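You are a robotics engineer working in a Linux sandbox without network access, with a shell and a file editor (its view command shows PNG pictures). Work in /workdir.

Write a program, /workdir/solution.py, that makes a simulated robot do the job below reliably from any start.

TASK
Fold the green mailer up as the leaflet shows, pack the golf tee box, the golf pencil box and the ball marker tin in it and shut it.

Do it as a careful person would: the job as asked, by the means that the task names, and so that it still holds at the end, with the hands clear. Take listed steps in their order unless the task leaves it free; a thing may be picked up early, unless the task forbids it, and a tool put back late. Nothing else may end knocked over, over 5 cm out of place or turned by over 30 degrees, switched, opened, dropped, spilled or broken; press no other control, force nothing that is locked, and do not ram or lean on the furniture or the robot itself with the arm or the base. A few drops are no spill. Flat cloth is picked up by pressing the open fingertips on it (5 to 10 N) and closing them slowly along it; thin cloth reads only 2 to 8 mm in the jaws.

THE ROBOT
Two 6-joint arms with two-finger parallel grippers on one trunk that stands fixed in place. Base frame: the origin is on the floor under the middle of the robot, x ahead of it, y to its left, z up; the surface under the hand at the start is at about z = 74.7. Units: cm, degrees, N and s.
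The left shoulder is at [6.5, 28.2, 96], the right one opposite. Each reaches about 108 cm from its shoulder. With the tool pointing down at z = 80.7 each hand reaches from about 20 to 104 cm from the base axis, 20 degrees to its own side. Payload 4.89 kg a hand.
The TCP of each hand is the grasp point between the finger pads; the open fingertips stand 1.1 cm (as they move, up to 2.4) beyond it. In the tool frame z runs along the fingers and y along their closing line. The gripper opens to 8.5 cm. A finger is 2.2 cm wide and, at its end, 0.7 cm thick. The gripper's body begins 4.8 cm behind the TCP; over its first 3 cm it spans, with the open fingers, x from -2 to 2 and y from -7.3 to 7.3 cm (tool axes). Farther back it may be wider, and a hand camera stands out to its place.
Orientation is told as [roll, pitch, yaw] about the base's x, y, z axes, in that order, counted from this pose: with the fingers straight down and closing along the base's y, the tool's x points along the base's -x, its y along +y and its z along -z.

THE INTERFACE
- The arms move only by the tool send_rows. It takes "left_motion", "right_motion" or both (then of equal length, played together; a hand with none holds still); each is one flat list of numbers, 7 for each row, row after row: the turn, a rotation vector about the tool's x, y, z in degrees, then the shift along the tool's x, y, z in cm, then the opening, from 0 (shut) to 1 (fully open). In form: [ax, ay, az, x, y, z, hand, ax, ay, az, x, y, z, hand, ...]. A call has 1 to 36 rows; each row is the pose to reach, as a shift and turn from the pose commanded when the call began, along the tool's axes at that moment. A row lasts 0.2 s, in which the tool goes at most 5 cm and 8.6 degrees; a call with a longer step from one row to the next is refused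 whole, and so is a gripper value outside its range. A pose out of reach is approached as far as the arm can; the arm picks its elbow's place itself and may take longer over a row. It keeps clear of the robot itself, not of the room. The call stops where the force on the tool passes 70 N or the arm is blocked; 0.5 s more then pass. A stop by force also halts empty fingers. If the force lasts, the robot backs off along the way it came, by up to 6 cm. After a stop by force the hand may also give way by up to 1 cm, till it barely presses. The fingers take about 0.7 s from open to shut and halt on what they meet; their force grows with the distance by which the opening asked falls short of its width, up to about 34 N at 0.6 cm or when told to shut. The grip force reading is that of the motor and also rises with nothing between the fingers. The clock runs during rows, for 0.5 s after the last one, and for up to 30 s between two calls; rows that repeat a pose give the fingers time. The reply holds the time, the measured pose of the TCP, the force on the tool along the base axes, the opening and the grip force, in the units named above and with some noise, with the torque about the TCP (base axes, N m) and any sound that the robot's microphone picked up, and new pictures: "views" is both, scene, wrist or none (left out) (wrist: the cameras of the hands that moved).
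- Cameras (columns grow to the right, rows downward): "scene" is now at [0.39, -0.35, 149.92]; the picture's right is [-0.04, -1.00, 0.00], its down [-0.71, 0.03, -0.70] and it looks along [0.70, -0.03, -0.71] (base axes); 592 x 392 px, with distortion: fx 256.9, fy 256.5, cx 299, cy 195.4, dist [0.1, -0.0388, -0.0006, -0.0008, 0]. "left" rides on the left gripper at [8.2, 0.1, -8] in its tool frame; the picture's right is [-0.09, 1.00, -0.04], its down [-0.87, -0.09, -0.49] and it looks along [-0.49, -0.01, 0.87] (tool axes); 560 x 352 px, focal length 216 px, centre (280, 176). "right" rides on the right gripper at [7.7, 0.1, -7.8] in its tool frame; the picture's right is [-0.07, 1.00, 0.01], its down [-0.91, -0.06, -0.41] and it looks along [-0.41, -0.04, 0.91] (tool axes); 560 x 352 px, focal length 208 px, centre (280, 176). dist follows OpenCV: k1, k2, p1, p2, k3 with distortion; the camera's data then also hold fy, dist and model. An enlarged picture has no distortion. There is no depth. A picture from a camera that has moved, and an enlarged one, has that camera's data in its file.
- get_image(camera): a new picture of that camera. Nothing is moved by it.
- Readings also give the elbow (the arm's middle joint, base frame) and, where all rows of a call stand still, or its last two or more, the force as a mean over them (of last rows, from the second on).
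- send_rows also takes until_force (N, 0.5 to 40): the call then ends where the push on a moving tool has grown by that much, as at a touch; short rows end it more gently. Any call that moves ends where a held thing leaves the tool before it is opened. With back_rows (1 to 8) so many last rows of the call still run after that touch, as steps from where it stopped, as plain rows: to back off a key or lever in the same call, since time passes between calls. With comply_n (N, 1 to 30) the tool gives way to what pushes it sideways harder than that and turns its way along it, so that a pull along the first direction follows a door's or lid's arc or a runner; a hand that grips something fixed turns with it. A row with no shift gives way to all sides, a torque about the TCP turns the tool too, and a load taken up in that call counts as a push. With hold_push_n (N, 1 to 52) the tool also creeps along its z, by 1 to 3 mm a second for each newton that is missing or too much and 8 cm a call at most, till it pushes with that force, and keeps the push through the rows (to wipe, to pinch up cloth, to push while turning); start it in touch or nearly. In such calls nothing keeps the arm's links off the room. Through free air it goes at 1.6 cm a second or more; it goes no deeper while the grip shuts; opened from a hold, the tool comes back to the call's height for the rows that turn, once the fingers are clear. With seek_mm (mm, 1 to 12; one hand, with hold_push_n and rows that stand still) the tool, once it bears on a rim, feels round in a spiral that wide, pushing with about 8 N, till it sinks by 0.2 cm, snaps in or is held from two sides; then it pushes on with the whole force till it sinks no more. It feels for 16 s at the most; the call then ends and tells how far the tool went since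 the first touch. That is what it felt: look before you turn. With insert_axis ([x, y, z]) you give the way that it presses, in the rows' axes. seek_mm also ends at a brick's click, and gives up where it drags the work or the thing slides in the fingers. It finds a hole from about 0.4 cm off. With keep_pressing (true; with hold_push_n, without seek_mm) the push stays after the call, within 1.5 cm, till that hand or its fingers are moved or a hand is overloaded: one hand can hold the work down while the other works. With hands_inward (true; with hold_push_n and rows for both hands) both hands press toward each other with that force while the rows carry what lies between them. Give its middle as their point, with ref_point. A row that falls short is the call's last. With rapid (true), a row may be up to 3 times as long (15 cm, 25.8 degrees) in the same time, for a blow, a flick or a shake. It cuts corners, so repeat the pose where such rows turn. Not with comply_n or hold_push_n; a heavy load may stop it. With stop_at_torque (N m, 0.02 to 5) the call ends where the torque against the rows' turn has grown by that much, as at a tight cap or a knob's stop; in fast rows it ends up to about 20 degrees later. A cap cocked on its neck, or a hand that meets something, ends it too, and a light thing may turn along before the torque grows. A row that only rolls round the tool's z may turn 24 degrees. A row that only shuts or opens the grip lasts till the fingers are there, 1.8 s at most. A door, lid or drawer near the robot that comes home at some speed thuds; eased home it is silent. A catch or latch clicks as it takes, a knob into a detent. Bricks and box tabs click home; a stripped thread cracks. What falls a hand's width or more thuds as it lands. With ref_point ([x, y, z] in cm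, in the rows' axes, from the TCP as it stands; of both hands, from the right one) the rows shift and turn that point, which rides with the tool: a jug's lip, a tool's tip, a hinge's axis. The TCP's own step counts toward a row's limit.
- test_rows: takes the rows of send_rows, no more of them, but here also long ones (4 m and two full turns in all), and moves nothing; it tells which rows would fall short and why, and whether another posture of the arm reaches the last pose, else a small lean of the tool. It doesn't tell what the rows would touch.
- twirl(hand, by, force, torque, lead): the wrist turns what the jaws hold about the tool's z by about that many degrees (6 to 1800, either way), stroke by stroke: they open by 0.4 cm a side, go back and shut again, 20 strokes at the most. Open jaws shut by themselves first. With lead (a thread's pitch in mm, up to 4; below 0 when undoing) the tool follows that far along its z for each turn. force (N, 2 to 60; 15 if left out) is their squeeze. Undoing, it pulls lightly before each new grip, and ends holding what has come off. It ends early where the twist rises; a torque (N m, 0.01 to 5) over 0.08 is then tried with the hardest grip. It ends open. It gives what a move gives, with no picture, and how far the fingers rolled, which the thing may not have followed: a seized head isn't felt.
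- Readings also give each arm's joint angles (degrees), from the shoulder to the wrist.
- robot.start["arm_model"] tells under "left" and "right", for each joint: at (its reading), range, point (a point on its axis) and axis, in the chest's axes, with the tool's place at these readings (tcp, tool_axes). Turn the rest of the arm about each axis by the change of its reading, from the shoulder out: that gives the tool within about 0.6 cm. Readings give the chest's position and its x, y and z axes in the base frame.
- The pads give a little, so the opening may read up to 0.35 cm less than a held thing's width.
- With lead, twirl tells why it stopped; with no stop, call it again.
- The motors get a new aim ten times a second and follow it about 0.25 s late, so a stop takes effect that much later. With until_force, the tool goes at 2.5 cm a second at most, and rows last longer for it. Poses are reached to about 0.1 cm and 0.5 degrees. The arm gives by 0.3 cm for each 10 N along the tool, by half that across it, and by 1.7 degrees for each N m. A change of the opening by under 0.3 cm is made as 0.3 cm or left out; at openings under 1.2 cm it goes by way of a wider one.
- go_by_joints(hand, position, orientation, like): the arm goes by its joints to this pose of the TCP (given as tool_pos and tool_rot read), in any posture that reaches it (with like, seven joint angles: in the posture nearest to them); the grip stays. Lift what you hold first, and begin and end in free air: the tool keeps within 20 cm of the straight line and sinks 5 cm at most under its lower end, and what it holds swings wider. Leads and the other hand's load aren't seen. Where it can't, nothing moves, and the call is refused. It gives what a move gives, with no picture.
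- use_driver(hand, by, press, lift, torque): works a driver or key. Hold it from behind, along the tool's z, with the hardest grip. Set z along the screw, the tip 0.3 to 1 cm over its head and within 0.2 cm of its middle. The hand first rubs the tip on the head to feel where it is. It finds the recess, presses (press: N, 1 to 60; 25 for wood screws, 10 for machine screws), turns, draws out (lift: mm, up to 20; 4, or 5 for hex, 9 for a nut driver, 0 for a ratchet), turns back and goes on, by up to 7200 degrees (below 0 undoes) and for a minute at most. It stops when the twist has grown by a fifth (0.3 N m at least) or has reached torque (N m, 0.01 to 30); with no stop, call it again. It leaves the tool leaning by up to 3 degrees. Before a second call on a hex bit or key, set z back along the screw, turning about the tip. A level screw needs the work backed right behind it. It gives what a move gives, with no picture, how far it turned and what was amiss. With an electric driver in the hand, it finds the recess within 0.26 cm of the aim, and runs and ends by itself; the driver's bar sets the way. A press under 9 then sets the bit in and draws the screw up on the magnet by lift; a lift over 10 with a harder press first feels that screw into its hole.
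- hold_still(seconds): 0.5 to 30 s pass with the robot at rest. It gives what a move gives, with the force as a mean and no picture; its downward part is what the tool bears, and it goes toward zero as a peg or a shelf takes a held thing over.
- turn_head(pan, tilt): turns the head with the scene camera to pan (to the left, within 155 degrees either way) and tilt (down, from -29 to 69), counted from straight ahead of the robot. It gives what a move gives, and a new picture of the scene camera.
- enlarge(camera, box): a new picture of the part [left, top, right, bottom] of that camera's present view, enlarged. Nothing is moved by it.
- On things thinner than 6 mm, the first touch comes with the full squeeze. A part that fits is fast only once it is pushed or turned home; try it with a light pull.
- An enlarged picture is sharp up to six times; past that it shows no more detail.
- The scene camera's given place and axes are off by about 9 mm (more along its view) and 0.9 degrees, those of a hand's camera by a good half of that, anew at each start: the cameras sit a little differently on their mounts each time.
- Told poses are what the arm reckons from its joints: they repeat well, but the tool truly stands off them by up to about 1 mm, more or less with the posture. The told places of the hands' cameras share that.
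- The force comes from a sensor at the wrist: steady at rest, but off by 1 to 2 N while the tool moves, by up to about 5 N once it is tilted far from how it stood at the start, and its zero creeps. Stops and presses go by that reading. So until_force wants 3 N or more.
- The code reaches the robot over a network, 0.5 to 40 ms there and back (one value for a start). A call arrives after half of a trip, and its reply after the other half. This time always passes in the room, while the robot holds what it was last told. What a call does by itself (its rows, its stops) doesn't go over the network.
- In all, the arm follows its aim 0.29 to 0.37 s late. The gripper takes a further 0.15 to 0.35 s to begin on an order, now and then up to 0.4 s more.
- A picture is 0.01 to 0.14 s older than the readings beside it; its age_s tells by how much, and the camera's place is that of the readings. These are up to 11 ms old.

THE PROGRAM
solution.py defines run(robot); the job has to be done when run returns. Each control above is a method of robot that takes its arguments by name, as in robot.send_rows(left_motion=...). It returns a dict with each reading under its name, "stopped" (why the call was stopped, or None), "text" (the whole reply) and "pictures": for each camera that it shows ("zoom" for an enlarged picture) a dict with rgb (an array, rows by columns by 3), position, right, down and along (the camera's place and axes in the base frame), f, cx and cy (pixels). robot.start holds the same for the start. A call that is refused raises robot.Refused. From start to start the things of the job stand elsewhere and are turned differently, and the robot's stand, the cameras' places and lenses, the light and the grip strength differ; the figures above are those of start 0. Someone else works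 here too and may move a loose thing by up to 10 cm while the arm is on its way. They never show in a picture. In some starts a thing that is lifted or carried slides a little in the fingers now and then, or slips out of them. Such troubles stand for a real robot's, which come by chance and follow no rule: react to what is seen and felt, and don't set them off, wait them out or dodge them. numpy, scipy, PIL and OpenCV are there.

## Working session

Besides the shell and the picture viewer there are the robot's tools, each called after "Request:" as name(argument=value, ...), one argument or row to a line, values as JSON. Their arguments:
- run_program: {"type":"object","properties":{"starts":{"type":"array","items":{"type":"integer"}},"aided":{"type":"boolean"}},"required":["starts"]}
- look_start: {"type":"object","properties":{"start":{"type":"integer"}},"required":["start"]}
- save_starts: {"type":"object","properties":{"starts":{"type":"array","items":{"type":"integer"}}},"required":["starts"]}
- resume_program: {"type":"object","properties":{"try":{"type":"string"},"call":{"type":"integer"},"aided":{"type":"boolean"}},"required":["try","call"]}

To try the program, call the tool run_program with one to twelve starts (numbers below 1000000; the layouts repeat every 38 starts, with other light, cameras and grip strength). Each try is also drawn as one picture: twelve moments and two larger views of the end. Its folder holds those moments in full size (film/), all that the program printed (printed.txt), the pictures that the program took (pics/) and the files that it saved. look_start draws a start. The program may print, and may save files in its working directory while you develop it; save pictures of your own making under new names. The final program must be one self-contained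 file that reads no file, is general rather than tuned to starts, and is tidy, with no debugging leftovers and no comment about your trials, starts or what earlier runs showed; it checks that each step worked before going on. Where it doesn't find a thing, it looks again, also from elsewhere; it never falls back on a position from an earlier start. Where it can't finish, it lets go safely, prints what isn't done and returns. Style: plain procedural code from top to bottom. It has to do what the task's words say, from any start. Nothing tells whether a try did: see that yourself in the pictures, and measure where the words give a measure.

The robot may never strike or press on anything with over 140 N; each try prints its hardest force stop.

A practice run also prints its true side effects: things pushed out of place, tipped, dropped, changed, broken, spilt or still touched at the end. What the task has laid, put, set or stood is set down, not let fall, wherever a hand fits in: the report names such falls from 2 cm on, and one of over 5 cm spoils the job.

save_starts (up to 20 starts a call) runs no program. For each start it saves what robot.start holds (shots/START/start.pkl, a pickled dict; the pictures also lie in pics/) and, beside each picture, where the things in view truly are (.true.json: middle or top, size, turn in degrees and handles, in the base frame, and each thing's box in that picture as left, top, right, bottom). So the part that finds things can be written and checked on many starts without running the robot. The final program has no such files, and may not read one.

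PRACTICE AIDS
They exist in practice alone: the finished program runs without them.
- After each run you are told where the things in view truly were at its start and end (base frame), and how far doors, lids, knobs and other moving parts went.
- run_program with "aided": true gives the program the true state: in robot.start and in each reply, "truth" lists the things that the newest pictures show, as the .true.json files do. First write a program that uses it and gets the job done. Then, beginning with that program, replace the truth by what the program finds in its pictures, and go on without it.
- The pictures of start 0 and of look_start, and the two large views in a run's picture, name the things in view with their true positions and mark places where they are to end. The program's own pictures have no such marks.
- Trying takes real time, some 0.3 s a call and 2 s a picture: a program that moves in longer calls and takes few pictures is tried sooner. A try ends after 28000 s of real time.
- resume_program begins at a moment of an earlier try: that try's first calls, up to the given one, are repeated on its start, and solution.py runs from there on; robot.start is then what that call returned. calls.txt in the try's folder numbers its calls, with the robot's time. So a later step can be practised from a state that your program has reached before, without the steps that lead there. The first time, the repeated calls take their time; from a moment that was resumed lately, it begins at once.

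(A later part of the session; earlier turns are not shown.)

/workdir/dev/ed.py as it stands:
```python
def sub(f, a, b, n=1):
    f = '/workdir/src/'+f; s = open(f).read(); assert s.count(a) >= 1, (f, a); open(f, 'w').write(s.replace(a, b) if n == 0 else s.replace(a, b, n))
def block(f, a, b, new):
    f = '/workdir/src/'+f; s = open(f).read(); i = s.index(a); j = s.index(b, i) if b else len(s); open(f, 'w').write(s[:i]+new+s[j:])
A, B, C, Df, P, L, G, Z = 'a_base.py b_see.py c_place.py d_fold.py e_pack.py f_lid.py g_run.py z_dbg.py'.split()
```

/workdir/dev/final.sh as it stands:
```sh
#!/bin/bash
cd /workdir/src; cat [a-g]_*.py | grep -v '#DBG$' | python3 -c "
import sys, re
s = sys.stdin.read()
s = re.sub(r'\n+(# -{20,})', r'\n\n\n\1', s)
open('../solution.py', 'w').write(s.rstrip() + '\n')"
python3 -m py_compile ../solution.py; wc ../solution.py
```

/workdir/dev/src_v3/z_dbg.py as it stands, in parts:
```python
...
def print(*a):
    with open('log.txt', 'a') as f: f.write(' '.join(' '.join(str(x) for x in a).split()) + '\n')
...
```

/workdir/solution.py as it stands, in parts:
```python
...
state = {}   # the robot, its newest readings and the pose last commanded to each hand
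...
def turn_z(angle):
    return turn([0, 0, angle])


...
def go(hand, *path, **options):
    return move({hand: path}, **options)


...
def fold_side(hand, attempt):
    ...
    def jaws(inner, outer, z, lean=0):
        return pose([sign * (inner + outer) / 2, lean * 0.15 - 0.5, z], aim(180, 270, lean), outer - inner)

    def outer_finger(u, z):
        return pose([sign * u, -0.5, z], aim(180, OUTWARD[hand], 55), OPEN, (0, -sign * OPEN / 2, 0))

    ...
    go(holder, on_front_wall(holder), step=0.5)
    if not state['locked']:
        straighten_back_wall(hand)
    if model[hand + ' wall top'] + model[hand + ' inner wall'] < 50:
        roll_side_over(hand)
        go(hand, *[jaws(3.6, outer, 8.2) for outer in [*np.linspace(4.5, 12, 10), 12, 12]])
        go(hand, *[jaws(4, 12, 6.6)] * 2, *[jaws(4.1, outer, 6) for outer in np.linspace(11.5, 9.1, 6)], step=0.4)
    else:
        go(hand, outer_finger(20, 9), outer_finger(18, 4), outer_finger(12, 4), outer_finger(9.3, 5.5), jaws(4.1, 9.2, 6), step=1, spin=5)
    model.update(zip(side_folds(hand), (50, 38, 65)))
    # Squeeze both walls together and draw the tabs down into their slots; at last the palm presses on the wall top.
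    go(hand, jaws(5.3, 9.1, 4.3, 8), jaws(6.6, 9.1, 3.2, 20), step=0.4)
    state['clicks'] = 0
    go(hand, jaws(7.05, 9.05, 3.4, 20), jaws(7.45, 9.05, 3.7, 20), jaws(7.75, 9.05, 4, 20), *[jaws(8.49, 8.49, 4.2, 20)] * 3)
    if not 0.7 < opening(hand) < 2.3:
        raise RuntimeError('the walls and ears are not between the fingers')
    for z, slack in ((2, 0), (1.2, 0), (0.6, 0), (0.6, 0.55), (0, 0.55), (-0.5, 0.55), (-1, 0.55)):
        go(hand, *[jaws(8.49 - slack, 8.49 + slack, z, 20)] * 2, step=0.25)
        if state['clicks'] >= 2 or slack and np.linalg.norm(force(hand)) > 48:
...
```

```bash
cd /workdir && sed -n 1010,1480p solution.py
```

```text
    size = np.array(SIZES[name][:2]) / (0.7 if name == TIN else 1) / cell
    full = top_face(name, slant(view, middle)).astype(np.float32)
    faces = [cv2.GaussianBlur(cv2.resize(full, tuple(np.round(size * scale).astype(int)), interpolation=cv2.INTER_AREA),
                              (0, 0), 1.3) for scale in scales]
    places = []
    for yaw in yaws:
        grid = middle + np.dstack([along, -down, 0 * down]) @ turn_z(yaw).T
        images = [cv2.GaussianBlur(image, (0, 0), 1) + grain for image in marks(name, view, grid, cell)]
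        for seen, face in itertools.product(images, faces):
            scores = cv2.matchTemplate(seen, face, cv2.TM_CCOEFF_NORMED)
            if name != TIN:
                words = cv2.matchTemplate(seen, face[:int(0.6 * len(face))], cv2.TM_CCOEFF_NORMED)[:len(scores)]
                stripe = cv2.matchTemplate(seen, face[int(0.5 * len(face)):], cv2.TM_CCOEFF_NORMED)[-len(scores):]
                scores = (scores + np.minimum(words, stripe)) / 2
            _, score, _, (column, row) = cv2.minMaxLoc(scores)
            top = (grid[row, column] + grid[row + face.shape[0] - 1, column + face.shape[1] - 1]) / 2
            length, width = SIZES[name][:2] * np.divide(face.shape[::-1], size)
            places.append(dict(score=score, top=top, yaw=yaw, length=length, width=width))
    return sorted(places, key=lambda place: -place['score'])


def spot(name, view, middle, reach):
    """Search a picture for a thing whose top lies at the height of middle; None if it is not there."""
    steps = np.arange(0.9, 1.11, 0.02)
    if name == TIN:
        found = match(name, view, match(name, view, middle, reach, [0], [1], 0.16)[0]['top'], 0, [0], steps, 0.07)[0]
    else:
        guesses = match(name, view, middle, reach, range(0, 360, 6), [0.95, 1.05], 0.16)[:8]
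        guesses += match(name, view, guesses[0]['top'], 4, guesses[0]['yaw'] + np.array([174, 180, 186]), [0.95, 1.05], 0.16)[:1]
        found = max((match(name, view, guess['top'], 0, guess['yaw'] + np.array([-2, 2]), steps[1::2], 0.1)[0]
                     for guess in guesses), key=lambda guess: guess['score'])
        found = match(name, view, found['top'], 0, found['yaw'] + np.arange(-3, 4, 1.5),
                      [(a, b) for a in steps for b in (0.94, 1, 1.06)], 0.07)[0]
    return dict(found, view=view) if found['score'] > LEAST_SCORE[name] else None


def spot_near(name, camera, middle, reach):
    area = middle + (reach + 5) * np.array([(1, 0, 0), (-1, 0, 0), (0, 1, 0), (0, -1, 0)])
    return spot(name, zoom(camera, area, 0), middle, reach)


def spot_inside(name):
    """Look into the mailer for a thing on its floor or on top of another thing."""
    for v in (0, 1.5):
        go('right', *[pose([0, v, z], aim(180, 270, 4 + 4 * v), OPEN) for z in (16, 13 - 2 * v)])
        wait(0.5)
        view = zoom('right', to_base([(u, v, 2) for u in (-8, 8) for v in (-5.5, 5.5)]))
        for layer in (0, 1.7):
            found = spot(name, view, to_base([0, 0, CARD + layer + SIZES[name][2]]), 6)
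            if found and is_inside(found):
                return found
    return None


def is_inside(found):
    return np.all(np.abs(to_mailer(found['top'])[:2]) < (8, 5.5))


def find_thing(name):
    """Look where things were last seen and all over the table, with the head and then from the hand."""
    height = model['z'] + TRAY_FLOOR + SIZES[name][2]
    last = state['seen'].get(name) or state['seen'].get(TIN)
    areas = [(*last['top'][:2], 16)] if last else []
    areas += [(62, -17, 28), (*to_base([14, 0, 0])[:2], 20), (42, -15, 18), (82, -15, 18), (62, -45, 25)]
    for camera in ('scene', 'right'):
        for x, y, reach in areas:
            if camera == 'right':
                go('right', (np.array([x - 3, y, height + 28]), turn_z(-90) @ aim(180, 270, 25), OPEN))
                wait(0.5)
            found = spot_near(name, camera, np.array([x, y, height]), reach)
            if found and not is_inside(found):
                state['seen'][name] = found
                return found
    raise RuntimeError('the %s was not found' % name)


# ---------------------------------------------------------------- packing

# For each thing: the hand's lean that clears the upright lid; how far from its middle it is gripped, how deep,
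# and how deep where a finger must stay above the tray's rim; the side of the mailer that it goes to and its v
# there, which leaves room for the tuck and the wings.
LEAN = {TIN: 17, TEES: 8, PENCILS: 8}
GRIP_SHIFT = {TIN: 0, TEES: 1, PENCILS: 1.5}
GRIP_DEPTH = {TIN: 1.2, TEES: 1.3, PENCILS: 0.85}
RIM_DEPTH = {TIN: 0.7, TEES: 0.92, PENCILS: 0.75}
SLOT = {TIN: (1, 2.6), TEES: (-1, 0.4), PENCILS: (0, 0.7)}


def finger_spots(found, heading, shift, gap):
    """Three points under each finger, this far from the thing's sides."""
    spots = [(shift + along, side * (found['width'] / 2 + gap), 0) for along in (-1.1, 0, 1.1) for side in (-1, 1)]
    return np.array(spots) @ turn_z(model['yaw'] + heading).T + [*found['top'][:2], model['z'] + TRAY_RIM]


def past_rim(found, heading, shift, gap):
    """True if wood shows under one finger, so that it would pinch the tray's rim along with the thing."""
    image = cv2.GaussianBlur(found['view']['rgb'].astype(np.float32), (0, 0), 2)
    red, _, blue = resample(found['view'], image, finger_spots(found, heading, shift, gap)[None])[0].T
    return np.ptp(np.sort((red - blue) / (red + blue + 20))[2:]) > 0.09


def choose_grip(name, found, attempt):
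    """The heading of the wrist and the shift along the thing that leave the fingers most room."""
    def merit(grip):
        heading, shift = grip
        fingers = finger_spots(found, heading, shift, 1.3)
        room = [(np.abs((fingers - other['top']) @ turn_z(other['yaw']))[:, :2] - (other['length'] / 2, other['width'] / 2)).max(1).min()
                for key, other in state['seen'].items() if key != name]
        room.append(0 if name == TIN and past_rim(found, heading, shift, 1.7) else 0.8)
        change = (0, 0, 1, -1)[attempt % 4]
        return min(room) - abs(heading - 270 - 50 * change) / 300 - abs(shift - GRIP_SHIFT[name] - change) / 10

    if name == TIN:
        return max(((heading, 0) for heading in range(225, 405, 15)), key=merit)
    return max((((found['yaw'] - model['yaw'] - 45) % 180 + 225, shift) for shift in np.arange(-1.5, 2.1, 0.5)), key=merit)


def holds_thing():
    return opening('right') > max(1.2, state['right'][2] + 0.08) and state['reading']['right_grasp_force'] > 2


def over_thing(found, heading, shift, z, lean, width=OPEN):
    tip = to_mailer(found['top']) + turn_z(heading) @ [shift, 0, z]
    return pose(tip, aim(heading - 90, heading, lean), width)


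def crossing(first, second):
    """The rise at which the lines of sight of two looks come nearest to each other, and how near."""
    apart = second['top'] - first['top']
    spread = slant(second['view'], second['top']) - slant(first['view'], first['top'])
    rise = np.clip(-apart @ spread / (spread @ spread + 0.05), -0.6, 2) * (first['view']['camera'] == second['view']['camera'])
    return rise, np.linalg.norm(apart + rise * spread)


def home_in(name, found, attempt):
    """Look from above and aslant until two looks agree on a thing's place and height; they vary in case of glare."""
    lengths = [found['length']]
    for height, beyond in ((14, 8), (4, 0), (17, 5), (8, 0), (11, 7), (4, 0), (12, 0)):
        heading, shift = choose_grip(name, found, attempt)
        go('right', over_thing(found, heading, -beyond or shift, height, 0 if beyond else LEAN[name]))
        wait(0.5)
        seen = spot_near(name, 'right', found['top'], max(5, height - 2)) or spot_near(name, 'scene', found['top'], 12)
        if not seen:
            continue
        rise, miss = crossing(found, seen)
        found = state['seen'][name] = seen
        lengths.append(found['length'])
        if not beyond and miss < 1:
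            state['width'].setdefault(name, SIZES[name][1] * np.median(lengths) / SIZES[name][0])
            if abs(rise) > 0.4:
                found['top'] += rise * slant(found['view'], found['top'])
            heading += 0 if name == TIN else (found['yaw'] - model['yaw'] - heading + 90) % 180 - 90
            return found, heading, shift
    raise RuntimeError('the %s is no longer there' % name)


def drag_clear(name, found):
    """Draw a thing a little away from its nearest neighbour with the shut fingertips on its top."""
    away = min((found['top'] - other['top'] for key, other in state['seen'].items() if key != name), key=np.linalg.norm)
    away = 1.6 * away * [1, 1, 0] / np.linalg.norm(away)
    go('right', *[over_thing(found, 270, 0, z, 0, 0) for z in (4, 4, 4, 4, 1.5)])
    go('right', over_thing(found, 270, 0, -0.8, 0, 0), step=0.3, until_force=4)
    position, axes = measured('right')
    go('right', *[(position + step, axes, 0) for step in (-0.15 * UP, away - 0.15 * UP, away + 2 * UP)], step=0.3)


def pick_up(name, found, attempt):
    """Take a thing gently across its width; returns how it is held."""
    def over(z, width):
        return over_thing(found, heading, shift, z, LEAN[name], width)

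    if is_inside(found):
        heading, shift = choose_grip(name, found, attempt)
    else:
        found, heading, shift = home_in(name, found, attempt)
    depth = GRIP_DEPTH[name] + 0.25 * (attempt > 1)
    if past_rim(found, heading, shift, 1.3):
        depth = min(depth, RIM_DEPTH[name] + max(0, to_mailer(found['top'])[2] - TRAY_FLOOR - SIZES[name][2]))
    size = state['width'].setdefault(name, found['width'])
    width = max(size, SIZES[name][1]) + 1.2
    go('right', *[over(max(4, fingertip('right')[2] - 3), width)] * 4, over(1.5, width))
    go('right', over(-depth, width), step=0.4, until_force=5)
    depth = to_mailer(found['top'])[2] - fingertip('right')[2]
    if depth < 0.55:
        if attempt and not is_inside(found):
            go('right', over(4, width))
            drag_clear(name, found)
        raise RuntimeError('the fingers did not get down beside the %s' % name)
    # The tin takes a firm grip. The cartons bear little, so the jaws close to just under their width.
    for grip in [3.8] if name == TIN else [size - 0.42, size - 0.67]:
        go('right', *[over(-depth, size + 0.4)] * 3, *[over(-depth, grip)] * 3)
        if opening('right') > grip + 0.25:
            break
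    held = dict(width=opening('right') + 0.1, grip=grip, depth=depth, shift=shift)
    if not holds_thing():
        raise RuntimeError('the %s is not between the fingers' % name)
    go('right', over(1.5, grip), step=1)
    return held


def gap_for_pencils(width):
    """The u between the packed tees and tin that leaves room for a finger beside the tees."""
    left, right = (to_mailer(state['seen'][name]['top'])[0] - SLOT[name][0] * state['seen'][name]['width'] / 2
                   for name in (TEES, TIN))
    return np.clip(right - width / 2 - np.clip((right - left - width - 1.3) / 2, 0.1, 0.5), -2, 2)


def stow(name, held):
    """Set the thing down in the mailer. The tin is pushed to the right, the tees to the left, and the pencils go between."""
    def at(u, v, z, width=held['grip'], roll=0, finger=0):
        tool = turn_x(LEAN[name]) @ turn_y(roll) @ aim(180)
        return pose([u, v, z], tool, width, (0, -finger * width / 2, 0))

    def carry(*path, **options):
        go('right', *path, **options)
        if not holds_thing():
            raise RuntimeError('the %s slipped out of the fingers' % name)

    side, middle = SLOT[name]
    entry = max(middle - 0.9, -0.1)
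    u, v = side * 1.5 or gap_for_pencils(held['width']), entry - held['shift']
    floor = CARD + SIZES[name][2] - held['depth']
    start, way = fingertip('right'), [state['right']]
    if not is_inside(state['seen'][name]):
        if start[0] > 24:
            way += [at(22, np.clip(start[1], -8, 0), start[2]), at(17, v - 1, 9.5)]
        else:
            way += [(way[0][0] + UP * (9.5 - start[2]), *way[0][1:])]
        carry(*way[1:], step=2)
        carry(at(u, v, 9.5), step=2)
        found = name != TIN and spot(name, take_picture('right'), to_base([u, entry, 9.7 + held['depth']]), 2)
        slid = to_mailer(found['top'])[1] - entry if found else 0
        if abs(slid) > 0.5:
            v = np.clip(v - slid, -2.6, 1.4)
    # The height at which the way down ends tells whether the thing met a wall or another thing, or a finger did.
    for change in (0.4, -0.8, 0):
        carry(at(u, v, floor - 0.4), step=0.4, until_force=4)
        z = fingertip('right')[2]
        if z < floor + 0.8 or not change:
            break
        carry(at(u, v, z + 0.2))
        u, v = (u, v + change) if z > floor + 4 else (u - 0.3, v) if z > floor + 1.55 else (u + 0.2, v)
        carry(at(u, v, z + 0.2))
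    if z > floor + 4:
        carry(at(u, v, 9.5), *way[::-1], step=2)
        raise RuntimeError('the %s does not go into the mailer' % name)
    carry(at(u, v, z + 0.15), at(u, v + middle - entry, z + 0.15), step=0.3)
    v, width = v + middle - entry, held['width'] + 0.4
    go('right', *[at(u, v, z + 0.1, width)] * 4)
    if side and z < floor + 1.1:
        # The inner finger pushes; the hand rolls so that the outer one rises over the thing.
        limit = 7.8 if name == TIN else np.clip(sum(thing['width'] for thing in state['seen'].values()) - 6, 6.8, 7.15)
        edges = np.linspace(u - side * width / 2, side * (limit - held['width']), 8)
        widths = [width, width, *np.linspace(width, 3.4, 6)]
        go('right', *[at(edge, middle, CARD + 0.65, w, -side * np.degrees(np.arcsin(rise / w)), -side)
                      for edge, w, rise in zip(edges, widths, [0.5, 1.1] + [1.65] * 6)], step=0.4, spin=4)
        u, v, width = 0, middle, 3.4
        go('right', at(side * 0.7, v, 3.2, width, -side * 18), step=1)
    go('right', at(u, v, max(4.5, z), width), at(u, v, 12, width), step=1.5)


def pack(name):
    found = None
    for attempt in range(6):
        try:
            stow(name, pick_up(name, found or find_thing(name), attempt))
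            set_down = True
        except RuntimeError as trouble:
            print('pack the %s: %s' % (name, trouble))
            let_go()
            look()
            set_down = False
        found = spot_inside(name)
        look()
        if found:
            state['seen'][name] = found
            u, v, _ = to_mailer(found['top'])
            askew = 0 if name == TIN else abs((found['yaw'] - model['yaw']) % 180 - 90)
            # A thing that lies in the way of the next one is taken up again if the hand has room for that.
            if set_down and name != TIN or attempt > 3 or abs(u) > 2.2 or not -2.3 < v < 3 or askew > 15:
                return
    raise RuntimeError('could not pack the ' + name)


# ---------------------------------------------------------------- the lid

def fold_wing(hand, attempt):
    sign, holder = SIDE[hand], OTHER[hand]

    def push(angle, gap=0, out=0):
        c, s = cos_sin(angle)
        tool = turn_z(-sign * np.interp(angle, (60, 140), (0, 15))) @ aim(180, OUTWARD[hand], 56)
        return against([sign * (7.7 + 4.8 * c + out), 5.65 - 4.8 * s, 13.2], np.array([-sign * s, -c, 0]), tool, gap)

    pinch_front_wall(holder, 2.6)
    go(holder, on_front_wall(holder, 2.6, up=-0.4))
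    go(hand, push(0, -6, 7), push(0, 2.5, 7), push(0, 2.5))
    go(hand, *[push(angle) for angle in range(0, 151, 10)], push(157 + 8 * min(attempt, 2)), step=1)
    wait(10)
    go(hand, *[push(angle) for angle in range(150, 59, -15)], push(60, 0, 7), step=2)
    release_front_wall(holder, 2.6)
    model[hand + ' wing'] = 88


def on_tuck(lid, tuck, r, out=0):
    """The point r from the tuck's crease and out from its mid-plane, at these fold angles."""
    (c1, s1), (c2, s2) = cos_sin(lid), cos_sin(lid + tuck)
    return np.array([1, 5.65 - 10.97 * s1 - r * s2 + out * c2, 7.43 + 10.97 * c1 + r * c2 + out * s2])


def hold_by_the_rim():
    press_on('right', [8.48, 0, 7.6], aim(180, 0, 45), 22)


def fold_tuck(attempt):
    def grip(lid, tuck, width=0, r=3.5):
        return pose(on_tuck(lid, tuck, r), turn_x(lid + tuck) @ aim(90), width)

    lid, tuck = model['lid'], model['tuck']
    hold_by_the_rim()
    go('left', pose([-10, 0, 31], aim(90), 5), grip(lid, tuck, 5, 10), grip(lid, tuck, 5), step=3)
    go('left', *[grip(lid, tuck, width) for width in (3, 1.5, 0, 0, 0)])
    confirm_pinch('left', 'tuck')
    go('left', *[grip(*angles) for angles in np.linspace((lid, tuck), (-10, 96), 24)], step=1)
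    wait(10)
    go('left', *[grip(*angles) for angles in np.linspace((-10, 96), (0, 46), 11)],
       *[grip(0, 46, width) for width in (1.3, 2, 4, 4)], grip(0, 46, 4, 11), step=2)
    lift_off('right')
    model.update(lid=0, tuck=45)


def shut_lid(attempt):
    def astride(lid, tuck, r, width=None, limit=-np.inf):
        """Open jaws over the tuck's crease: the front finger on the tuck, the back one on the lid."""
        front = np.maximum(on_tuck(lid, tuck, r, CARD / 2), [0, limit, 0])
        c, s = cos_sin(lid)
        width = width or 5.65 + (CARD / 2 - (front[2] - 7.43) * s) / c - front[1]
        return pose(front + [0, width / 2, max(0, 0.42 / np.tan(np.radians(lid + tuck)))], aim(90), width)

    def lower(lid, inward):
        return astride(lid, np.interp(lid, (8, 30, 59, 71), (116, 119, 119, 107)), np.interp(lid, (8, 53, 71), (5.3, 3.8, 2.4)),
                       limit=inward - 4.05)

    def back_finger(v, z, width=OPEN):
        return pose([1, v - width / 2, z], aim(90), width)

    if model['lid'] > 20:
        raise RuntimeError('the lid stands half shut')
    hold_by_the_rim()
    go('left', pose([-10, 0, 31], aim(90), 6.3), pose([1, 3, 29], aim(90), 6.3), astride(0, 30, 5.3, 6.3), step=2)
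    zero = force('left')
    go('left', *[astride(tuck / 20, tuck, 5.3, 6.3) for tuck in range(35, 111, 5)], step=1)
    go('left', *[lower(lid, 0) for lid in range(8, 48, 3)], step=0.6)
    for inward in (0, 0.5, 0.9):
        go('left', *[lower(lid, inward) for lid in range(50, 72, 3)], step=0.6)
        if (force('left') - zero)[2] < 14.5 + 4 * inward:
            break
        go('left', *[lower(lid, inward) for lid in range(68, 46, -3)], step=0.6)
    else:
        raise RuntimeError('the tuck and the wings do not go in')
    if go('left', back_finger(1.7, 8.9, 7.4), back_finger(1.7, 8.9), back_finger(0, 9), back_finger(-2, 8.5),
          back_finger(-3.5, 8), step=0.5, until_force=20):
        raise RuntimeError('the lid is blocked')
    go('left', back_finger(-3.5, 7.1), step=0.2)
    wait(10)
    state['lid down'] = fingertip('left')[2] < 7.8
    go('left', back_finger(-3.5, 13), step=1.5)
    lift_off('right')
    model.update(lid=90, tuck=90)


# ---------------------------------------------------------------- the job

def let_go():
    """Set down what is held, open the fingers a little and draw the hands back, last the one that holds the mailer."""
    for hand in sorted(HANDS, key=lambda hand: hand == state['pinching']):
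        try:
            if hand == 'right' and holds_thing():
                go(hand, (state[hand][0] - UP * fingertip(hand)[2], *state[hand][1:]), step=0.4, until_force=4)
            position, axes = measured(hand)
            width = min(OPEN, opening(hand) + 1.2)
            clear = position - axes[:, 2] * np.clip(model['z'] + 28 - position[2], 1, 14)
            go(hand, *[(position + UP * 0.2, axes, width)] * 4, (clear, axes, width), step=2)
        except (RuntimeError, state['robot'].Refused) as trouble:
            print('The %s hand could not draw back: %s' % (hand, trouble))


def try_step(name, action, *arguments):
    try:
        action(*arguments)
    except RuntimeError as trouble:
        print('%s: %s' % (name, trouble))
        let_go()


def make_room(stage):
    """Move the mailer to where the next steps suit the arms and clear the other things."""
    state['stage'] = stage
    goal = choose_place(stage)
    for _ in range(3):
        if place_cost(stage, here()) < place_cost(stage, goal) + 1 or np.all(np.abs(here() - goal) < (1.5, 1.5, 6)):
            return
        try_step('move the mailer', drag_to, goal)
        look()


def keep_in_reach():
    """Fetch the mailer back if it has got to where the arms cannot work on it."""
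    if overreach(state['stage'], here()) > 2.5:
        if model['front wall'] < 45:
            place_blank()
        else:
            make_room(state['stage'])


def work(name, action, is_done, folds, tries=6):
    """Carry out one step and look at the result, again if need be."""
    for attempt in range(tries):
        keep_in_reach()
        try_step(name, action, attempt)
        look(*[fold for fold in folds if fold not in state['locked']])
        if is_done():
            return
    raise RuntimeError('could not ' + name)


def fold_tray():
    work('raise the front wall', fold_front_wall, lambda: model['front wall'] > 64, ['front wall'])
    work('raise the back wall', fold_back_wall, lambda: model['back wall'] > 77, ['back wall'])
    make_room('sides')
    for hand in HANDS:
        ears = [hand + ' front ear', hand + ' back ear']
        work('fold the %s ears' % hand, lambda attempt: fold_ears(hand, attempt),
             lambda: min(model[ear] for ear in ears) > 62, ears)
    for hand in ('right', 'left'):
        work('lock the %s side' % hand, lambda attempt: fold_side(hand, attempt),
             lambda: hand + ' inner wall' in state['locked'], side_folds(hand))
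    make_room('lid')


def close_mailer():
    for hand in HANDS:
        work('fold the %s wing' % hand, lambda attempt: fold_wing(hand, attempt), lambda: model[hand + ' wing'] > 76, [hand + ' wing'])
    work('fold the tuck', fold_tuck, lambda: model['tuck'] > 33, ['tuck'])
    work('shut the lid', shut_lid, lambda: state.get('lid down') and model['lid'] > 85, ['lid', 'tuck'], 3)


def run(robot):
    state.clear()
    state.update(robot=robot, reading=robot.start, clicks=0, pinching=None, stage='walls', lens={}, locked={}, seen={}, width={})
    model.clear()
    model.update({key: 0.0 for key in [*PANELS, *PLACE]}, z=75.0)
    for hand in HANDS:
        state[hand] = (*measured(hand), min(OPEN, opening(hand)))
        state['lens'][hand] = dict(robot.start['pictures'][hand], camera=hand, hand=measured(hand))
    try:
        place_blank()
        fold_tray()
        for name in SIZES:
            find_thing(name)
        for name in SIZES:
            keep_in_reach()
            pack(name)
        close_mailer()
    except (RuntimeError, robot.Refused) as trouble:
        let_go()
        print('Not finished: %s' % trouble)
```

```bash
cd /workdir/dev && cat > /tmp/e1.py <<'EOF'
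exec(open('ed.py').read())
sub(Df, """        go(hand, outer_finger(20, 9), outer_finger(18, 4), outer_finger(12, 4), outer_finger(9.3, 5.5), jaws(4.1, 9.2, 6), step=1, spin=5)
""", """        go(hand, outer_finger(20, 9), outer_finger(18, 4), outer_finger(12, 4), outer_finger(9.3, 5.5), jaws(4.1, 9.2, 6),
           step=1, spin=5)
""")
sub(P, """        room = [(np.abs((fingers - other['top']) @ turn_z(other['yaw']))[:, :2] - (other['length'] / 2, other['width'] / 2)).max(1).min()
                for key, other in state['seen'].items() if key != name]
""", """        room = [gap_to(other, fingers) for key, other in state['seen'].items() if key != name]
""")
sub(P, """def choose_grip(name, found, attempt):
""", """def gap_to(thing, points):
    local = np.abs((points - thing['top']) @ turn_z(thing['yaw']))[:, :2]
    return (local - (thing['length'] / 2, thing['width'] / 2)).max(1).min()


def choose_grip(name, found, attempt):
""")
EOF
python3 /tmp/e1.py; cd ..; dev/final.sh; awk 'length>132{print FILENAME": "FNR": "length}' solution.py; cp solution.py dev/final_v3.py; rm -rf dev/src_v3; cp -r src dev/src_v3; grep -n "DBG\|truth" solution.py; python3 -c "
for k,l in zip(range(1700,100000,733),[31,37,9,3,27,23,26,30,6,7,0,14]): print(38*k+l, end=', ')"
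```

```text
 1481  9067 69314 ../solution.py
solution.py: 1457: 135
64631, 92491, 120317, 148165, 176043, 203893, 231750, 259608, 287438, 315293, 343140, 371008, 
```

Request:
run_program(
  starts=[64631,92491,120317,148165,176043,203893,231750,259608,287438,315293,343140,371008],
)

```text
start 64631: the program ran to its end; ended at 843 s after 372 calls; force stops 0; side effects: none; picture: runs/077_start64631/film.png
truly, at the start (base frame, cm): green mailer middle [52.2, 24.6, 74.5], turned -109.0 degrees; golf tee box middle [45.6, -9.2, 75.7], turned 25.0 degrees; green mailer inside top [52.6, 24.4, 74.6], turned -109.0 degrees; golf pencil box middle [45.0, -17.5, 75.6], turned 177.0 degrees; ball marker tin middle [44.9, -24.1, 75.5], turned 101.0 degrees; green mailer left outer wall middle [56.3, 36.4, 74.5], turned to -0.0 degrees (shut 90.0, open 0.0); green mailer left back ear middle [64.5, 31.9, 74.5], turned to 0.0 degrees (shut 90.0, open 0.0); green mailer left wall top middle [57.6, 40.1, 74.5], turned to 0.0 degrees (shut 90.0, open 0.0); green mailer left inner wall middle [58.9, 43.8, 74.5], turned to 0.0 degrees (shut 90.0, open 0.0); green mailer back wall middle [61.0, 21.5, 74.5], turned to -0.0 degrees (shut 90.0, open 0.0); green mailer left front ear middle [47.2, 38.0, 74.5], turned to -0.0 degrees (shut 90.0, open 0.0); green mailer left lid wing middle [73.0, 28.3, 74.5], turned to 0.0 degrees (shut 90.0, open 0.0); green mailer front wall middle [43.4, 27.6, 74.5], turned to 0.0 degrees (shut 90.0, open 0.0); green mailer lid middle [69.6, 18.5, 74.5], turned to -0.0 degrees (shut 90.0, open 0.0); gift tray middle [45.0, -17.5, 74.8], turned 176.0 degrees; green mailer right back ear middle [57.2, 11.1, 74.5],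 turned to 0.0 degrees (shut 90.0, open 0.0)
truly, at the end (base frame, cm): green mailer middle [60.4, 13.9, 74.5], turned -89.0 degrees; golf tee box middle [60.6, 18.5, 75.6], turned 1.0 degrees; green mailer left wall top middle [60.3, 22.4, 81.8], turned to 93.2 degrees (shut 90.0, open 0.0); green mailer right wall top middle [60.5, 5.4, 81.8], turned to 91.1 degrees (shut 90.0, open 0.0); green mailer left lid wing middle [60.5, 21.6, 78.8], turned to 89.6 degrees (shut 90.0, open 0.0); green mailer left outer wall middle [60.3, 22.7, 78.2], turned to 89.6 degrees (shut 90.0, open 0.0); green mailer right lid wing middle [60.7, 6.2, 78.8], turned to 89.6 degrees (shut 90.0, open 0.0); green mailer right outer wall middle [60.5, 5.0, 78.2], turned to 89.6 degrees (shut 90.0, open 0.0); green mailer left inner wall middle [60.3, 22.0, 78.1], turned to 86.2 degrees (shut 90.0, open 0.0); green mailer right inner wall middle [60.5, 5.8, 78.2], turned to 88.3 degrees (shut 90.0, open 0.0); green mailer left front ear middle [57.2, 22.4, 78.0], turned to 89.5 degrees (shut 90.0, open 0.0); green mailer left back ear middle [63.4, 22.4, 77.9], turned to 89.5 degrees (shut 90.0, open 0.0); green mailer right front ear middle [57.4, 5.3, 78.0], turned to 89.5 degrees (shut 90.0, open 0.0); green mailer right back ear middle [63.6, 5.4, 77.9], turned to 89.5 degrees (shut 90.0, open 0.0); green mailer lid middle [60.5, 13.9, 81.5], turned to 91.3 degrees (shut 90.0, open 0.0); gift tray middle [45.0, -17.5, 74.8], turned 176.0 degrees
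truly, parts that move: green mailer left outer wall turns from 90 (shut) to 0 (open) degrees: -0 at the start, -0.8 to 90.3 on the way, 89.6 at the end; green mailer left back ear turns from 90 (shut) to 0 (open) degrees: 0 at the start, -39.9 to 143.7 on the way, 89.5 at the end; green mailer left wall top turns from 90 (shut) to 0 (open) degrees: 0 at the start, 0 to 98 on the way, 93.2 at the end; green mailer left inner wall turns from 90 (shut) to 0 (open) degrees: 0 at the start, 0 to 109.4 on the way, 86.2 at the end; green mailer back wall turns from 90 (shut) to 0 (open) degrees: -0 at the start, -0 to 151 on the way, 91 at the end; green mailer left front ear turns from 90 (shut) to 0 (open) degrees: -0 at the start, -11 to 149.2 on the way, 89.5 at the end; green mailer left lid wing turns from 90 (shut) to 0 (open) degrees: 0 at the start, 0 to 151.4 on the way, 89.6 at the end; green mailer front wall turns from 90 (shut) to 0 (open) degrees: 0 at the start, 0 to 140.4 on the way, 89.3 at the end
pack the ball marker tin: the ball marker tin slipped out of the fingers

start 92491: the program ran to its end; ended at 814 s after 345 calls; force stops 0; side effects: none; picture: runs/077_start92491/film.png
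truly, at the start (base frame, cm): green mailer middle [76.5, 24.1, 75.6], turned -70.0 degrees; golf tee box middle [68.2, -25.6, 76.7], turned -175.0 degrees; green mailer inside top [76.8, 24.2, 75.7], turned -70.0 degrees; golf pencil box middle [69.1, -15.3, 76.6], turned -156.0 degrees; ball marker tin middle [67.5, -7.4, 76.7], turned 109.0 degrees; gift tray middle [69.2, -16.6, 76.0], turned 2.0 degrees; green mailer front wall middle [67.7, 21.0, 75.6], turned to 0.0 degrees (shut 90.0, open 0.0); green mailer left front ear middle [64.1, 31.4, 75.6], turned to -0.0 degrees (shut 90.0, open 0.0); green mailer left outer wall middle [72.2, 35.9, 75.6], turned to -0.0 degrees (shut 90.0, open 0.0); green mailer right front ear middle [71.6, 10.6, 75.6], turned to -0.0 degrees (shut 90.0, open 0.0); green mailer left wall top middle [70.9, 39.6, 75.6], turned to 0.0 degrees (shut 90.0, open 0.0); green mailer left inner wall middle [69.6, 43.3, 75.6], turned to 0.0 degrees (shut 90.0, open 0.0); green mailer right outer wall middle [80.7, 12.3, 75.6], turned to -0.0 degrees (shut 90.0, open 0.0); green mailer back wall middle [85.2, 27.3, 75.6], turned to -0.0 degrees (shut 90.0, open 0.0); green mailer left back ear middle [81.4, 37.6, 75.6], turned to 0.0 degrees (shut 90.0, open 0.0); green mailer right wall top middle [82.0, 8.6, 75.6], turned to 0.0 degrees (shut 90.0, open 0.0)
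truly, at the end (base frame, cm): green mailer middle [65.4, 16.9, 75.6], turned -87.0 degrees; green mailer inside top [65.8, 16.9, 75.7], turned -87.0 degrees; green mailer right wall top middle [65.9, 8.3, 82.9], turned to 88.2 degrees (shut 90.0, open 0.0); green mailer left wall top middle [65.0, 25.4, 82.9], turned to 93.7 degrees (shut 90.0, open 0.0); green mailer right lid wing middle [66.0, 9.2, 79.9], turned to 89.8 degrees (shut 90.0, open 0.0); green mailer right outer wall middle [65.9, 8.0, 79.3], turned to 89.6 degrees (shut 90.0, open 0.0); green mailer left lid wing middle [65.3, 24.5, 80.0], turned to 90.0 degrees (shut 90.0, open 0.0); green mailer left outer wall middle [65.0, 25.7, 79.3], turned to 89.6 degrees (shut 90.0, open 0.0); green mailer right inner wall middle [65.8, 8.7, 79.3], turned to 91.2 degrees (shut 90.0, open 0.0); green mailer left inner wall middle [65.1, 25.0, 79.3], turned to 85.8 degrees (shut 90.0, open 0.0); green mailer right front ear middle [62.7, 8.2, 79.1], turned to 89.5 degrees (shut 90.0, open 0.0); green mailer left back ear middle [68.1, 25.5, 79.1], turned to 89.5 degrees (shut 90.0, open 0.0); green mailer left front ear middle [61.9, 25.2, 79.1], turned to 89.5 degrees (shut 90.0, open 0.0); gift tray middle [69.2, -16.6, 76.0], turned 2.0 degrees; green mailer lid middle [65.5, 16.9, 82.7], turned to 91.3 degrees (shut 90.0, open 0.0); green mailer back wall middle [71.0, 17.1, 79.3], turned to 91.0 degrees (shut 90.0, open 0.0)
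truly, parts that move: green mailer front wall turns from 90 (shut) to 0 (open) degrees: 0 at the start, 0 to 140.5 on the way, 89.3 at the end; green mailer left front ear turns from 90 (shut) to 0 (open) degrees: -0 at the start, -11.1 to 148.8 on the way, 89.5 at the end; green mailer left outer wall turns from 90 (shut) to 0 (open) degrees: -0 at the start, -0.6 to 90.2 on the way, 89.6 at the end; green mailer right front ear turns from 90 (shut) to 0 (open) degrees: -0 at the start, -11.1 to 151 on the way, 89.5 at the end; green mailer left wall top turns from 90 (shut) to 0 (open) degrees: 0 at the start, 0 to 98.7 on the way, 93.7 at the end; green mailer left inner wall turns from 90 (shut) to 0 (open) degrees: 0 at the start, 0 to 110.7 on the way, 85.8 at the end; green mailer right outer wall turns from 90 (shut) to 0 (open) degrees: -0 at the start, -0 to 90.3 on the way, 89.6 at the end; green mailer back wall turns from 90 (shut) to 0 (open) degrees: -0 at the start, -0 to 150.6 on the way, 91 at the end

start 120317: the program ran to its end; ended at 807 s after 346 calls; force stops 0; side effects: none; picture: runs/077_start120317/film.png
truly, at the start (base frame, cm): green mailer middle [38.0, 20.6, 74.5], turned -105.0 degrees; golf tee box middle [53.9, -13.8, 75.6], turned -68.0 degrees; green mailer inside top [38.4, 20.5, 74.6], turned -105.0 degrees; golf pencil box middle [44.9, -14.6, 75.5], turned -138.0 degrees; ball marker tin middle [34.6, -20.0, 75.5], turned -8.0 degrees; green mailer left lid wing middle [58.5, 25.8, 74.5], turned to 0.0 degrees (shut 90.0, open 0.0); green mailer lid middle [55.8, 15.7, 74.5], turned to -0.0 degrees (shut 90.0, open 0.0); green mailer tuck flap middle [64.2, 13.4, 74.5], turned to -0.0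 degrees (shut 90.0, open 0.0); green mailer left back ear middle [49.7, 28.8, 74.5], turned to 0.0 degrees (shut 90.0, open 0.0); gift tray middle [43.7, -16.1, 74.8], turned 105.0 degrees; green mailer back wall middle [47.0, 18.1, 74.5], turned to -0.0 degrees (shut 90.0, open 0.0); mailer leaflet middle [84.0, 17.8, 87.6], turned -109.0 degrees; green mailer right lid wing middle [53.0, 5.7, 74.5], turned to 0.0 degrees (shut 90.0, open 0.0); green mailer left outer wall middle [41.3, 32.6, 74.5], turned to -0.0 degrees (shut 90.0, open 0.0); green mailer left wall top middle [42.3, 36.5, 74.5], turned to 0.0 degrees (shut 90.0, open 0.0); green mailer right back ear middle [43.9, 7.5, 74.5], turned to 0.0 degrees (shut 90.0, open 0.0)
truly, at the end (base frame, cm): green mailer middle [53.5, 13.9, 74.5], turned -93.0 degrees; ball marker tin middle [56.2, 8.8, 75.4], turned -14.0 degrees; green mailer right wall top middle [53.0, 5.3, 81.8], turned to 91.6 degrees (shut 90.0, open 0.0); green mailer left wall top middle [53.9, 22.4, 81.8], turned to 92.7 degrees (shut 90.0, open 0.0); green mailer left lid wing middle [54.1, 21.6, 78.8], turned to 89.2 degrees (shut 90.0, open 0.0); green mailer right lid wing middle [53.3, 6.2, 78.8], turned to 90.0 degrees (shut 90.0, open 0.0); green mailer right outer wall middle [53.0, 5.0, 78.2], turned to 89.6 degrees (shut 90.0, open 0.0); green mailer left outer wall middle [53.9, 22.7, 78.2], turned to 89.6 degrees (shut 90.0, open 0.0); green mailer right inner wall middle [53.1, 5.7, 78.2], turned to 87.9 degrees (shut 90.0, open 0.0); green mailer left inner wall middle [53.9, 22.0, 78.2], turned to 86.8 degrees (shut 90.0, open 0.0); green mailer right front ear middle [49.9, 5.5, 78.0], turned to 89.5 degrees (shut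 90.0, open 0.0); green mailer left front ear middle [50.8, 22.5, 78.0], turned to 89.5 degrees (shut 90.0, open 0.0); green mailer left back ear middle [57.0, 22.2, 77.9], turned to 89.5 degrees (shut 90.0, open 0.0); gift tray middle [43.7, -16.1, 74.8], turned 105.0 degrees; green mailer lid middle [53.5, 13.8, 81.5], turned to 91.4 degrees (shut 90.0, open 0.0); green mailer back wall middle [59.1, 13.6, 78.1], turned to 91.0 degrees (shut 90.0, open 0.0)
truly, parts that move: green mailer left lid wing turns from 90 (shut) to 0 (open) degrees: 0 at the start, 0 to 148.9 on the way, 89.2 at the end; green mailer lid turns from 90 (shut) to 0 (open) degrees: -0 at the start, -5.5 to 91.4 on the way, 91.4 at the end; green mailer tuck flap turns from 90 (shut) to 0 (open) degrees: -0 at the start, -8.6 to 120.2 on the way, 88.3 at the end; green mailer left back ear turns from 90 (shut) to 0 (open) degrees: 0 at the start, -43 to 142.6 on the way, 89.5 at the end; green mailer back wall turns from 90 (shut) to 0 (open) degrees: -0 at the start, -0 to 151.8 on the way, 91 at the end; green mailer right lid wing turns from 90 (shut) to 0 (open) degrees: 0 at the start, 0 to 151.5 on the way, 90 at the end; green mailer left outer wall turns from 90 (shut) to 0 (open) degrees: -0 at the start, -0.5 to 90.2 on the way, 89.6 at the end; green mailer left wall top turns from 90 (shut) to 0 (open) degrees: 0 at the start, 0 to 98.1 on the way, 92.7 at the end

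start 148165: the program ran to its end; ended at 828 s after 343 calls; force stops 0; side effects: none; picture: runs/077_start148165/film.png
truly, at the start (base frame, cm): green mailer middle [68.5, 24.7, 75.0], turned -97.0 degrees; golf tee box middle [79.7, -7.0, 76.1], turned -139.0 degrees; green mailer inside top [68.9, 24.6, 75.1], turned -97.0 degrees; golf pencil box middle [76.2, -15.9, 76.0], turned 129.0 degrees; ball marker tin middle [72.1, -23.9, 76.1], turned 177.0 degrees; green mailer front wall middle [59.3, 25.7, 75.0], turned to 0.0 degrees (shut 90.0, open 0.0); green mailer right front ear middle [58.2, 14.8, 75.0], turned to -0.0 degrees (shut 90.0, open 0.0); gift tray middle [76.1, -14.0, 75.3], turned 154.0 degrees; green mailer left front ear middle [60.7, 36.7, 75.0], turned to -0.0 degrees (shut 90.0, open 0.0); green mailer right outer wall middle [67.1, 12.3, 75.0], turned to -0.0 degrees (shut 90.0, open 0.0); green mailer right wall top middle [66.6, 8.3, 75.0], turned to 0.0 degrees (shut 90.0, open 0.0); green mailer left outer wall middle [70.0, 37.1, 75.0], turned to -0.0 degrees (shut 90.0, open 0.0); green mailer back wall middle [77.8, 23.6, 75.0], turned to -0.0 degrees (shut 90.0, open 0.0); green mailer right inner wall middle [66.2, 4.4, 75.0], turned to 0.0 degrees (shut 90.0, open 0.0); green mailer left wall top middle [70.4, 41.0, 75.0], turned to 0.0 degrees (shut 90.0, open 0.0); green mailer right back ear middle [76.4, 12.7, 75.0], turned to 0.0 degrees (shut 90.0, open 0.0)
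truly, at the end (base frame, cm): green mailer middle [63.7, 21.8, 75.0], turned -88.0 degrees; green mailer inside top [64.1, 21.8, 75.1], turned -88.0 degrees; golf pencil box middle [64.2, 21.6, 75.9], turned 2.0 degrees; green mailer right wall top middle [64.1, 13.3, 82.3], turned to 88.8 degrees (shut 90.0, open 0.0); green mailer left wall top middle [63.3, 30.3, 82.3], turned to 89.9 degrees (shut 90.0, open 0.0); green mailer right lid wing middle [64.2, 14.1, 79.3], turned to 90.5 degrees (shut 90.0, open 0.0); green mailer right outer wall middle [64.1, 12.9, 78.6], turned to 89.6 degrees (shut 90.0, open 0.0); green mailer left lid wing middle [63.6, 29.5, 79.3], turned to 89.2 degrees (shut 90.0, open 0.0); green mailer left outer wall middle [63.3, 30.6, 78.6], turned to 89.6 degrees (shut 90.0, open 0.0); green mailer right inner wall middle [64.0, 13.6, 78.7], turned to 90.6 degrees (shut 90.0, open 0.0); green mailer left inner wall middle [63.3, 29.9, 78.7], turned to 89.5 degrees (shut 90.0, open 0.0); green mailer right front ear middle [60.9, 13.1, 78.5], turned to 89.5 degrees (shut 90.0, open 0.0); green mailer left front ear middle [60.2, 30.1, 78.5], turned to 89.5 degrees (shut 90.0, open 0.0); green mailer left back ear middle [66.4, 30.4, 78.4], turned to 89.5 degrees (shut 90.0, open 0.0); green mailer lid middle [63.7, 21.8, 82.0], turned to 91.4 degrees (shut 90.0, open 0.0); gift tray middle [76.1, -14.0, 75.3], turned 154.0 degrees
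truly, parts that move: green mailer front wall turns from 90 (shut) to 0 (open) degrees: 0 at the start, 0 to 140 on the way, 89.4 at the end; green mailer right front ear turns from 90 (shut) to 0 (open) degrees: -0 at the start, -10 to 149.9 on the way, 89.5 at the end; green mailer left front ear turns from 90 (shut) to 0 (open) degrees: -0 at the start, -10 to 148.5 on the way, 89.5 at the end; green mailer right outer wall turns from 90 (shut) to 0 (open) degrees: -0 at the start, -0 to 90.3 on the way, 89.6 at the end; green mailer right wall top turns from 90 (shut) to 0 (open) degrees: 0 at the start, 0 to 98.4 on the way, 88.8 at the end; green mailer left outer wall turns from 90 (shut) to 0 (open) degrees: -0 at the start, -0.5 to 90.2 on the way, 89.6 at the end; green mailer back wall turns from 90 (shut) to 0 (open) degrees: -0 at the start, -0 to 150.9 on the way, 91 at the end; green mailer right inner wall turns from 90 (shut) to 0 (open) degrees: 0 at the start, 0 to 110.7 on the way, 90.6 at the end

start 176043: the program ran to its end; ended at 680 s after 333 calls; force stops 0; side effects: none; picture: runs/077_start176043/film.png
truly, at the start (base frame, cm): green mailer middle [39.3, 19.5, 75.3], turned -71.0 degrees; golf tee box middle [51.6, -18.8, 76.4], turned -66.0 degrees; green mailer inside top [39.6, 19.7, 75.4], turned -71.0 degrees; golf pencil box middle [56.0, -25.4, 76.3], turned 27.0 degrees; ball marker tin middle [58.5, -35.4, 76.4], turned 123.0 degrees; green mailer right lid wing middle [60.1, 15.7, 75.3], turned to 0.0 degrees (shut 90.0, open 0.0); green mailer lid middle [56.7, 25.6, 75.3], turned to -0.0 degrees (shut 90.0, open 0.0); green mailer right back ear middle [51.5, 12.1, 75.3], turned to 0.0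 degrees (shut 90.0, open 0.0); green mailer back wall middle [48.1, 22.6, 75.3], turned to -0.0 degrees (shut 90.0, open 0.0); green mailer tuck flap middle [65.0, 28.4, 75.3], turned to -0.0 degrees (shut 90.0, open 0.0); gift tray middle [55.4, -26.2, 75.6], turned -153.0 degrees; green mailer right outer wall middle [43.4, 7.7, 75.3], turned to -0.0 degrees (shut 90.0, open 0.0); green mailer left lid wing middle [53.2, 35.4, 75.3], turned to 0.0 degrees (shut 90.0, open 0.0); green mailer right wall top middle [44.7, 4.0, 75.3], turned to 0.0 degrees (shut 90.0, open 0.0); green mailer left back ear middle [44.3, 32.9, 75.3], turned to 0.0 degrees (shut 90.0, open 0.0); green mailer right inner wall middle [45.9, 0.2, 75.3], turned to 0.0 degrees (shut 90.0, open 0.0)
truly, at the end (base frame, cm): green mailer middle [71.8, 19.5, 75.3], turned -129.0 degrees; golf tee box middle [71.3, 18.6, 76.3], turned 149.0 degrees; green mailer inside top [72.2, 19.3, 75.4], turned -129.0 degrees; golf pencil box middle [60.7, 11.1, 75.9], turned 0.0 degrees; green mailer tuck flap middle [68.5, 22.2, 92.9], turned to -0.0 degrees (shut 90.0, open 0.0); green mailer right lid wing middle [66.9, 10.2, 86.7], turned to -4.7 degrees (shut 90.0, open 0.0); green mailer lid middle [73.2, 18.4, 86.6], turned to 42.6 degrees (shut 90.0, open 0.0); mailer leaflet middle [92.4, 14.4, 88.4], turned -85.0 degrees; green mailer right wall top middle [66.5, 12.9, 82.5], turned to 94.9 degrees (shut 90.0, open 0.0); green mailer front wall middle [67.4, 23.1, 78.9], turned to 90.0 degrees (shut 90.0, open 0.0); green mailer back wall middle [76.2, 16.0, 78.9], turned to 90.8 degrees (shut 90.0, open 0.0); green mailer right front ear middle [64.1, 14.8, 78.8], turned to 89.5 degrees (shut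 90.0, open 0.0); green mailer left lid wing middle [80.0, 26.3, 86.8], turned to -7.4 degrees (shut 90.0, open 0.0); green mailer right outer wall middle [66.3, 12.6, 78.9], turned to 89.7 degrees (shut 90.0, open 0.0); green mailer right inner wall middle [66.8, 13.2, 78.9], turned to 84.6 degrees (shut 90.0, open 0.0); green mailer left wall top middle [77.2, 26.2, 82.5], turned to 94.9 degrees (shut 90.0, open 0.0)
truly, parts that move: green mailer right lid wing turns from 90 (shut) to 0 (open) degrees: 0 at the start, -5.1 to 1.3 on the way, -4.7 at the end; green mailer lid turns from 90 (shut) to 0 (open) degrees: -0 at the start, -2.8 to 52 on the way, 42.6 at the end; green mailer right back ear turns from 90 (shut) to 0 (open) degrees: 0 at the start, -39.9 to 143.1 on the way, 89.5 at the end; green mailer back wall turns from 90 (shut) to 0 (open) degrees: -0 at the start, -0 to 151 on the way, 90.8 at the end; green mailer tuck flap turns from 90 (shut) to 0 (open) degrees: -0 at the start, -10.3 to 2 on the way, -0 at the end; green mailer right outer wall turns from 90 (shut) to 0 (open) degrees: -0 at the start, -0 to 90.3 on the way, 89.7 at the end; green mailer left lid wing turns from 90 (shut) to 0 (open) degrees: 0 at the start, -7.4 to 0 on the way, -7.4 at the end; green mailer right wall top turns from 90 (shut) to 0 (open) degrees: 0 at the start, 0 to 94.9 on the way, 94.9 at the end
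pack the golf pencil box: the golf pencil box slipped out of the fingers
Not finished: the mailer was not found again

start 203893: the program ran to its end; ended at 821 s after 356 calls; force stops 0; side effects: none; picture: runs/077_start203893/film.png
truly, at the start (base frame, cm): green mailer middle [51.0, 20.1, 75.0], turned -65.0 degrees; golf tee box middle [74.5, -21.5, 76.2], turned -136.0 degrees; green mailer inside top [51.4, 20.3, 75.2], turned -65.0 degrees; golf pencil box middle [71.9, -11.4, 76.1], turned -164.0 degrees; ball marker tin middle [66.7, -6.8, 76.2], turned -98.0 degrees; green mailer back wall middle [59.4, 24.1, 75.0], turned to -0.0 degrees (shut 90.0, open 0.0); green mailer left back ear middle [54.6, 34.0, 75.0], turned to 0.0 degrees (shut 90.0, open 0.0); green mailer lid middle [67.7, 28.1, 75.0], turned to -0.0 degrees (shut 90.0, open 0.0); green mailer left lid wing middle [63.2, 37.4, 75.0], turned to 0.0 degrees (shut 90.0, open 0.0); green mailer left outer wall middle [45.6, 31.4, 75.0], turned to -0.0 degrees (shut 90.0, open 0.0); green mailer right back ear middle [64.0, 14.1, 75.0], turned to 0.0 degrees (shut 90.0, open 0.0); green mailer left wall top middle [43.9, 35.0, 75.0], turned to 0.0 degrees (shut 90.0, open 0.0); green mailer right lid wing middle [72.1, 18.6, 75.0], turned to 0.0 degrees (shut 90.0, open 0.0); green mailer front wall middle [42.6, 16.2, 75.0], turned to 0.0 degrees (shut 90.0, open 0.0); green mailer right outer wall middle [56.4, 8.9, 75.0], turned to -0.0 degrees (shut 90.0, open 0.0); green mailer left inner wall middle [42.2, 38.6, 75.0], turned to 0.0 degrees (shut 90.0, open 0.0)
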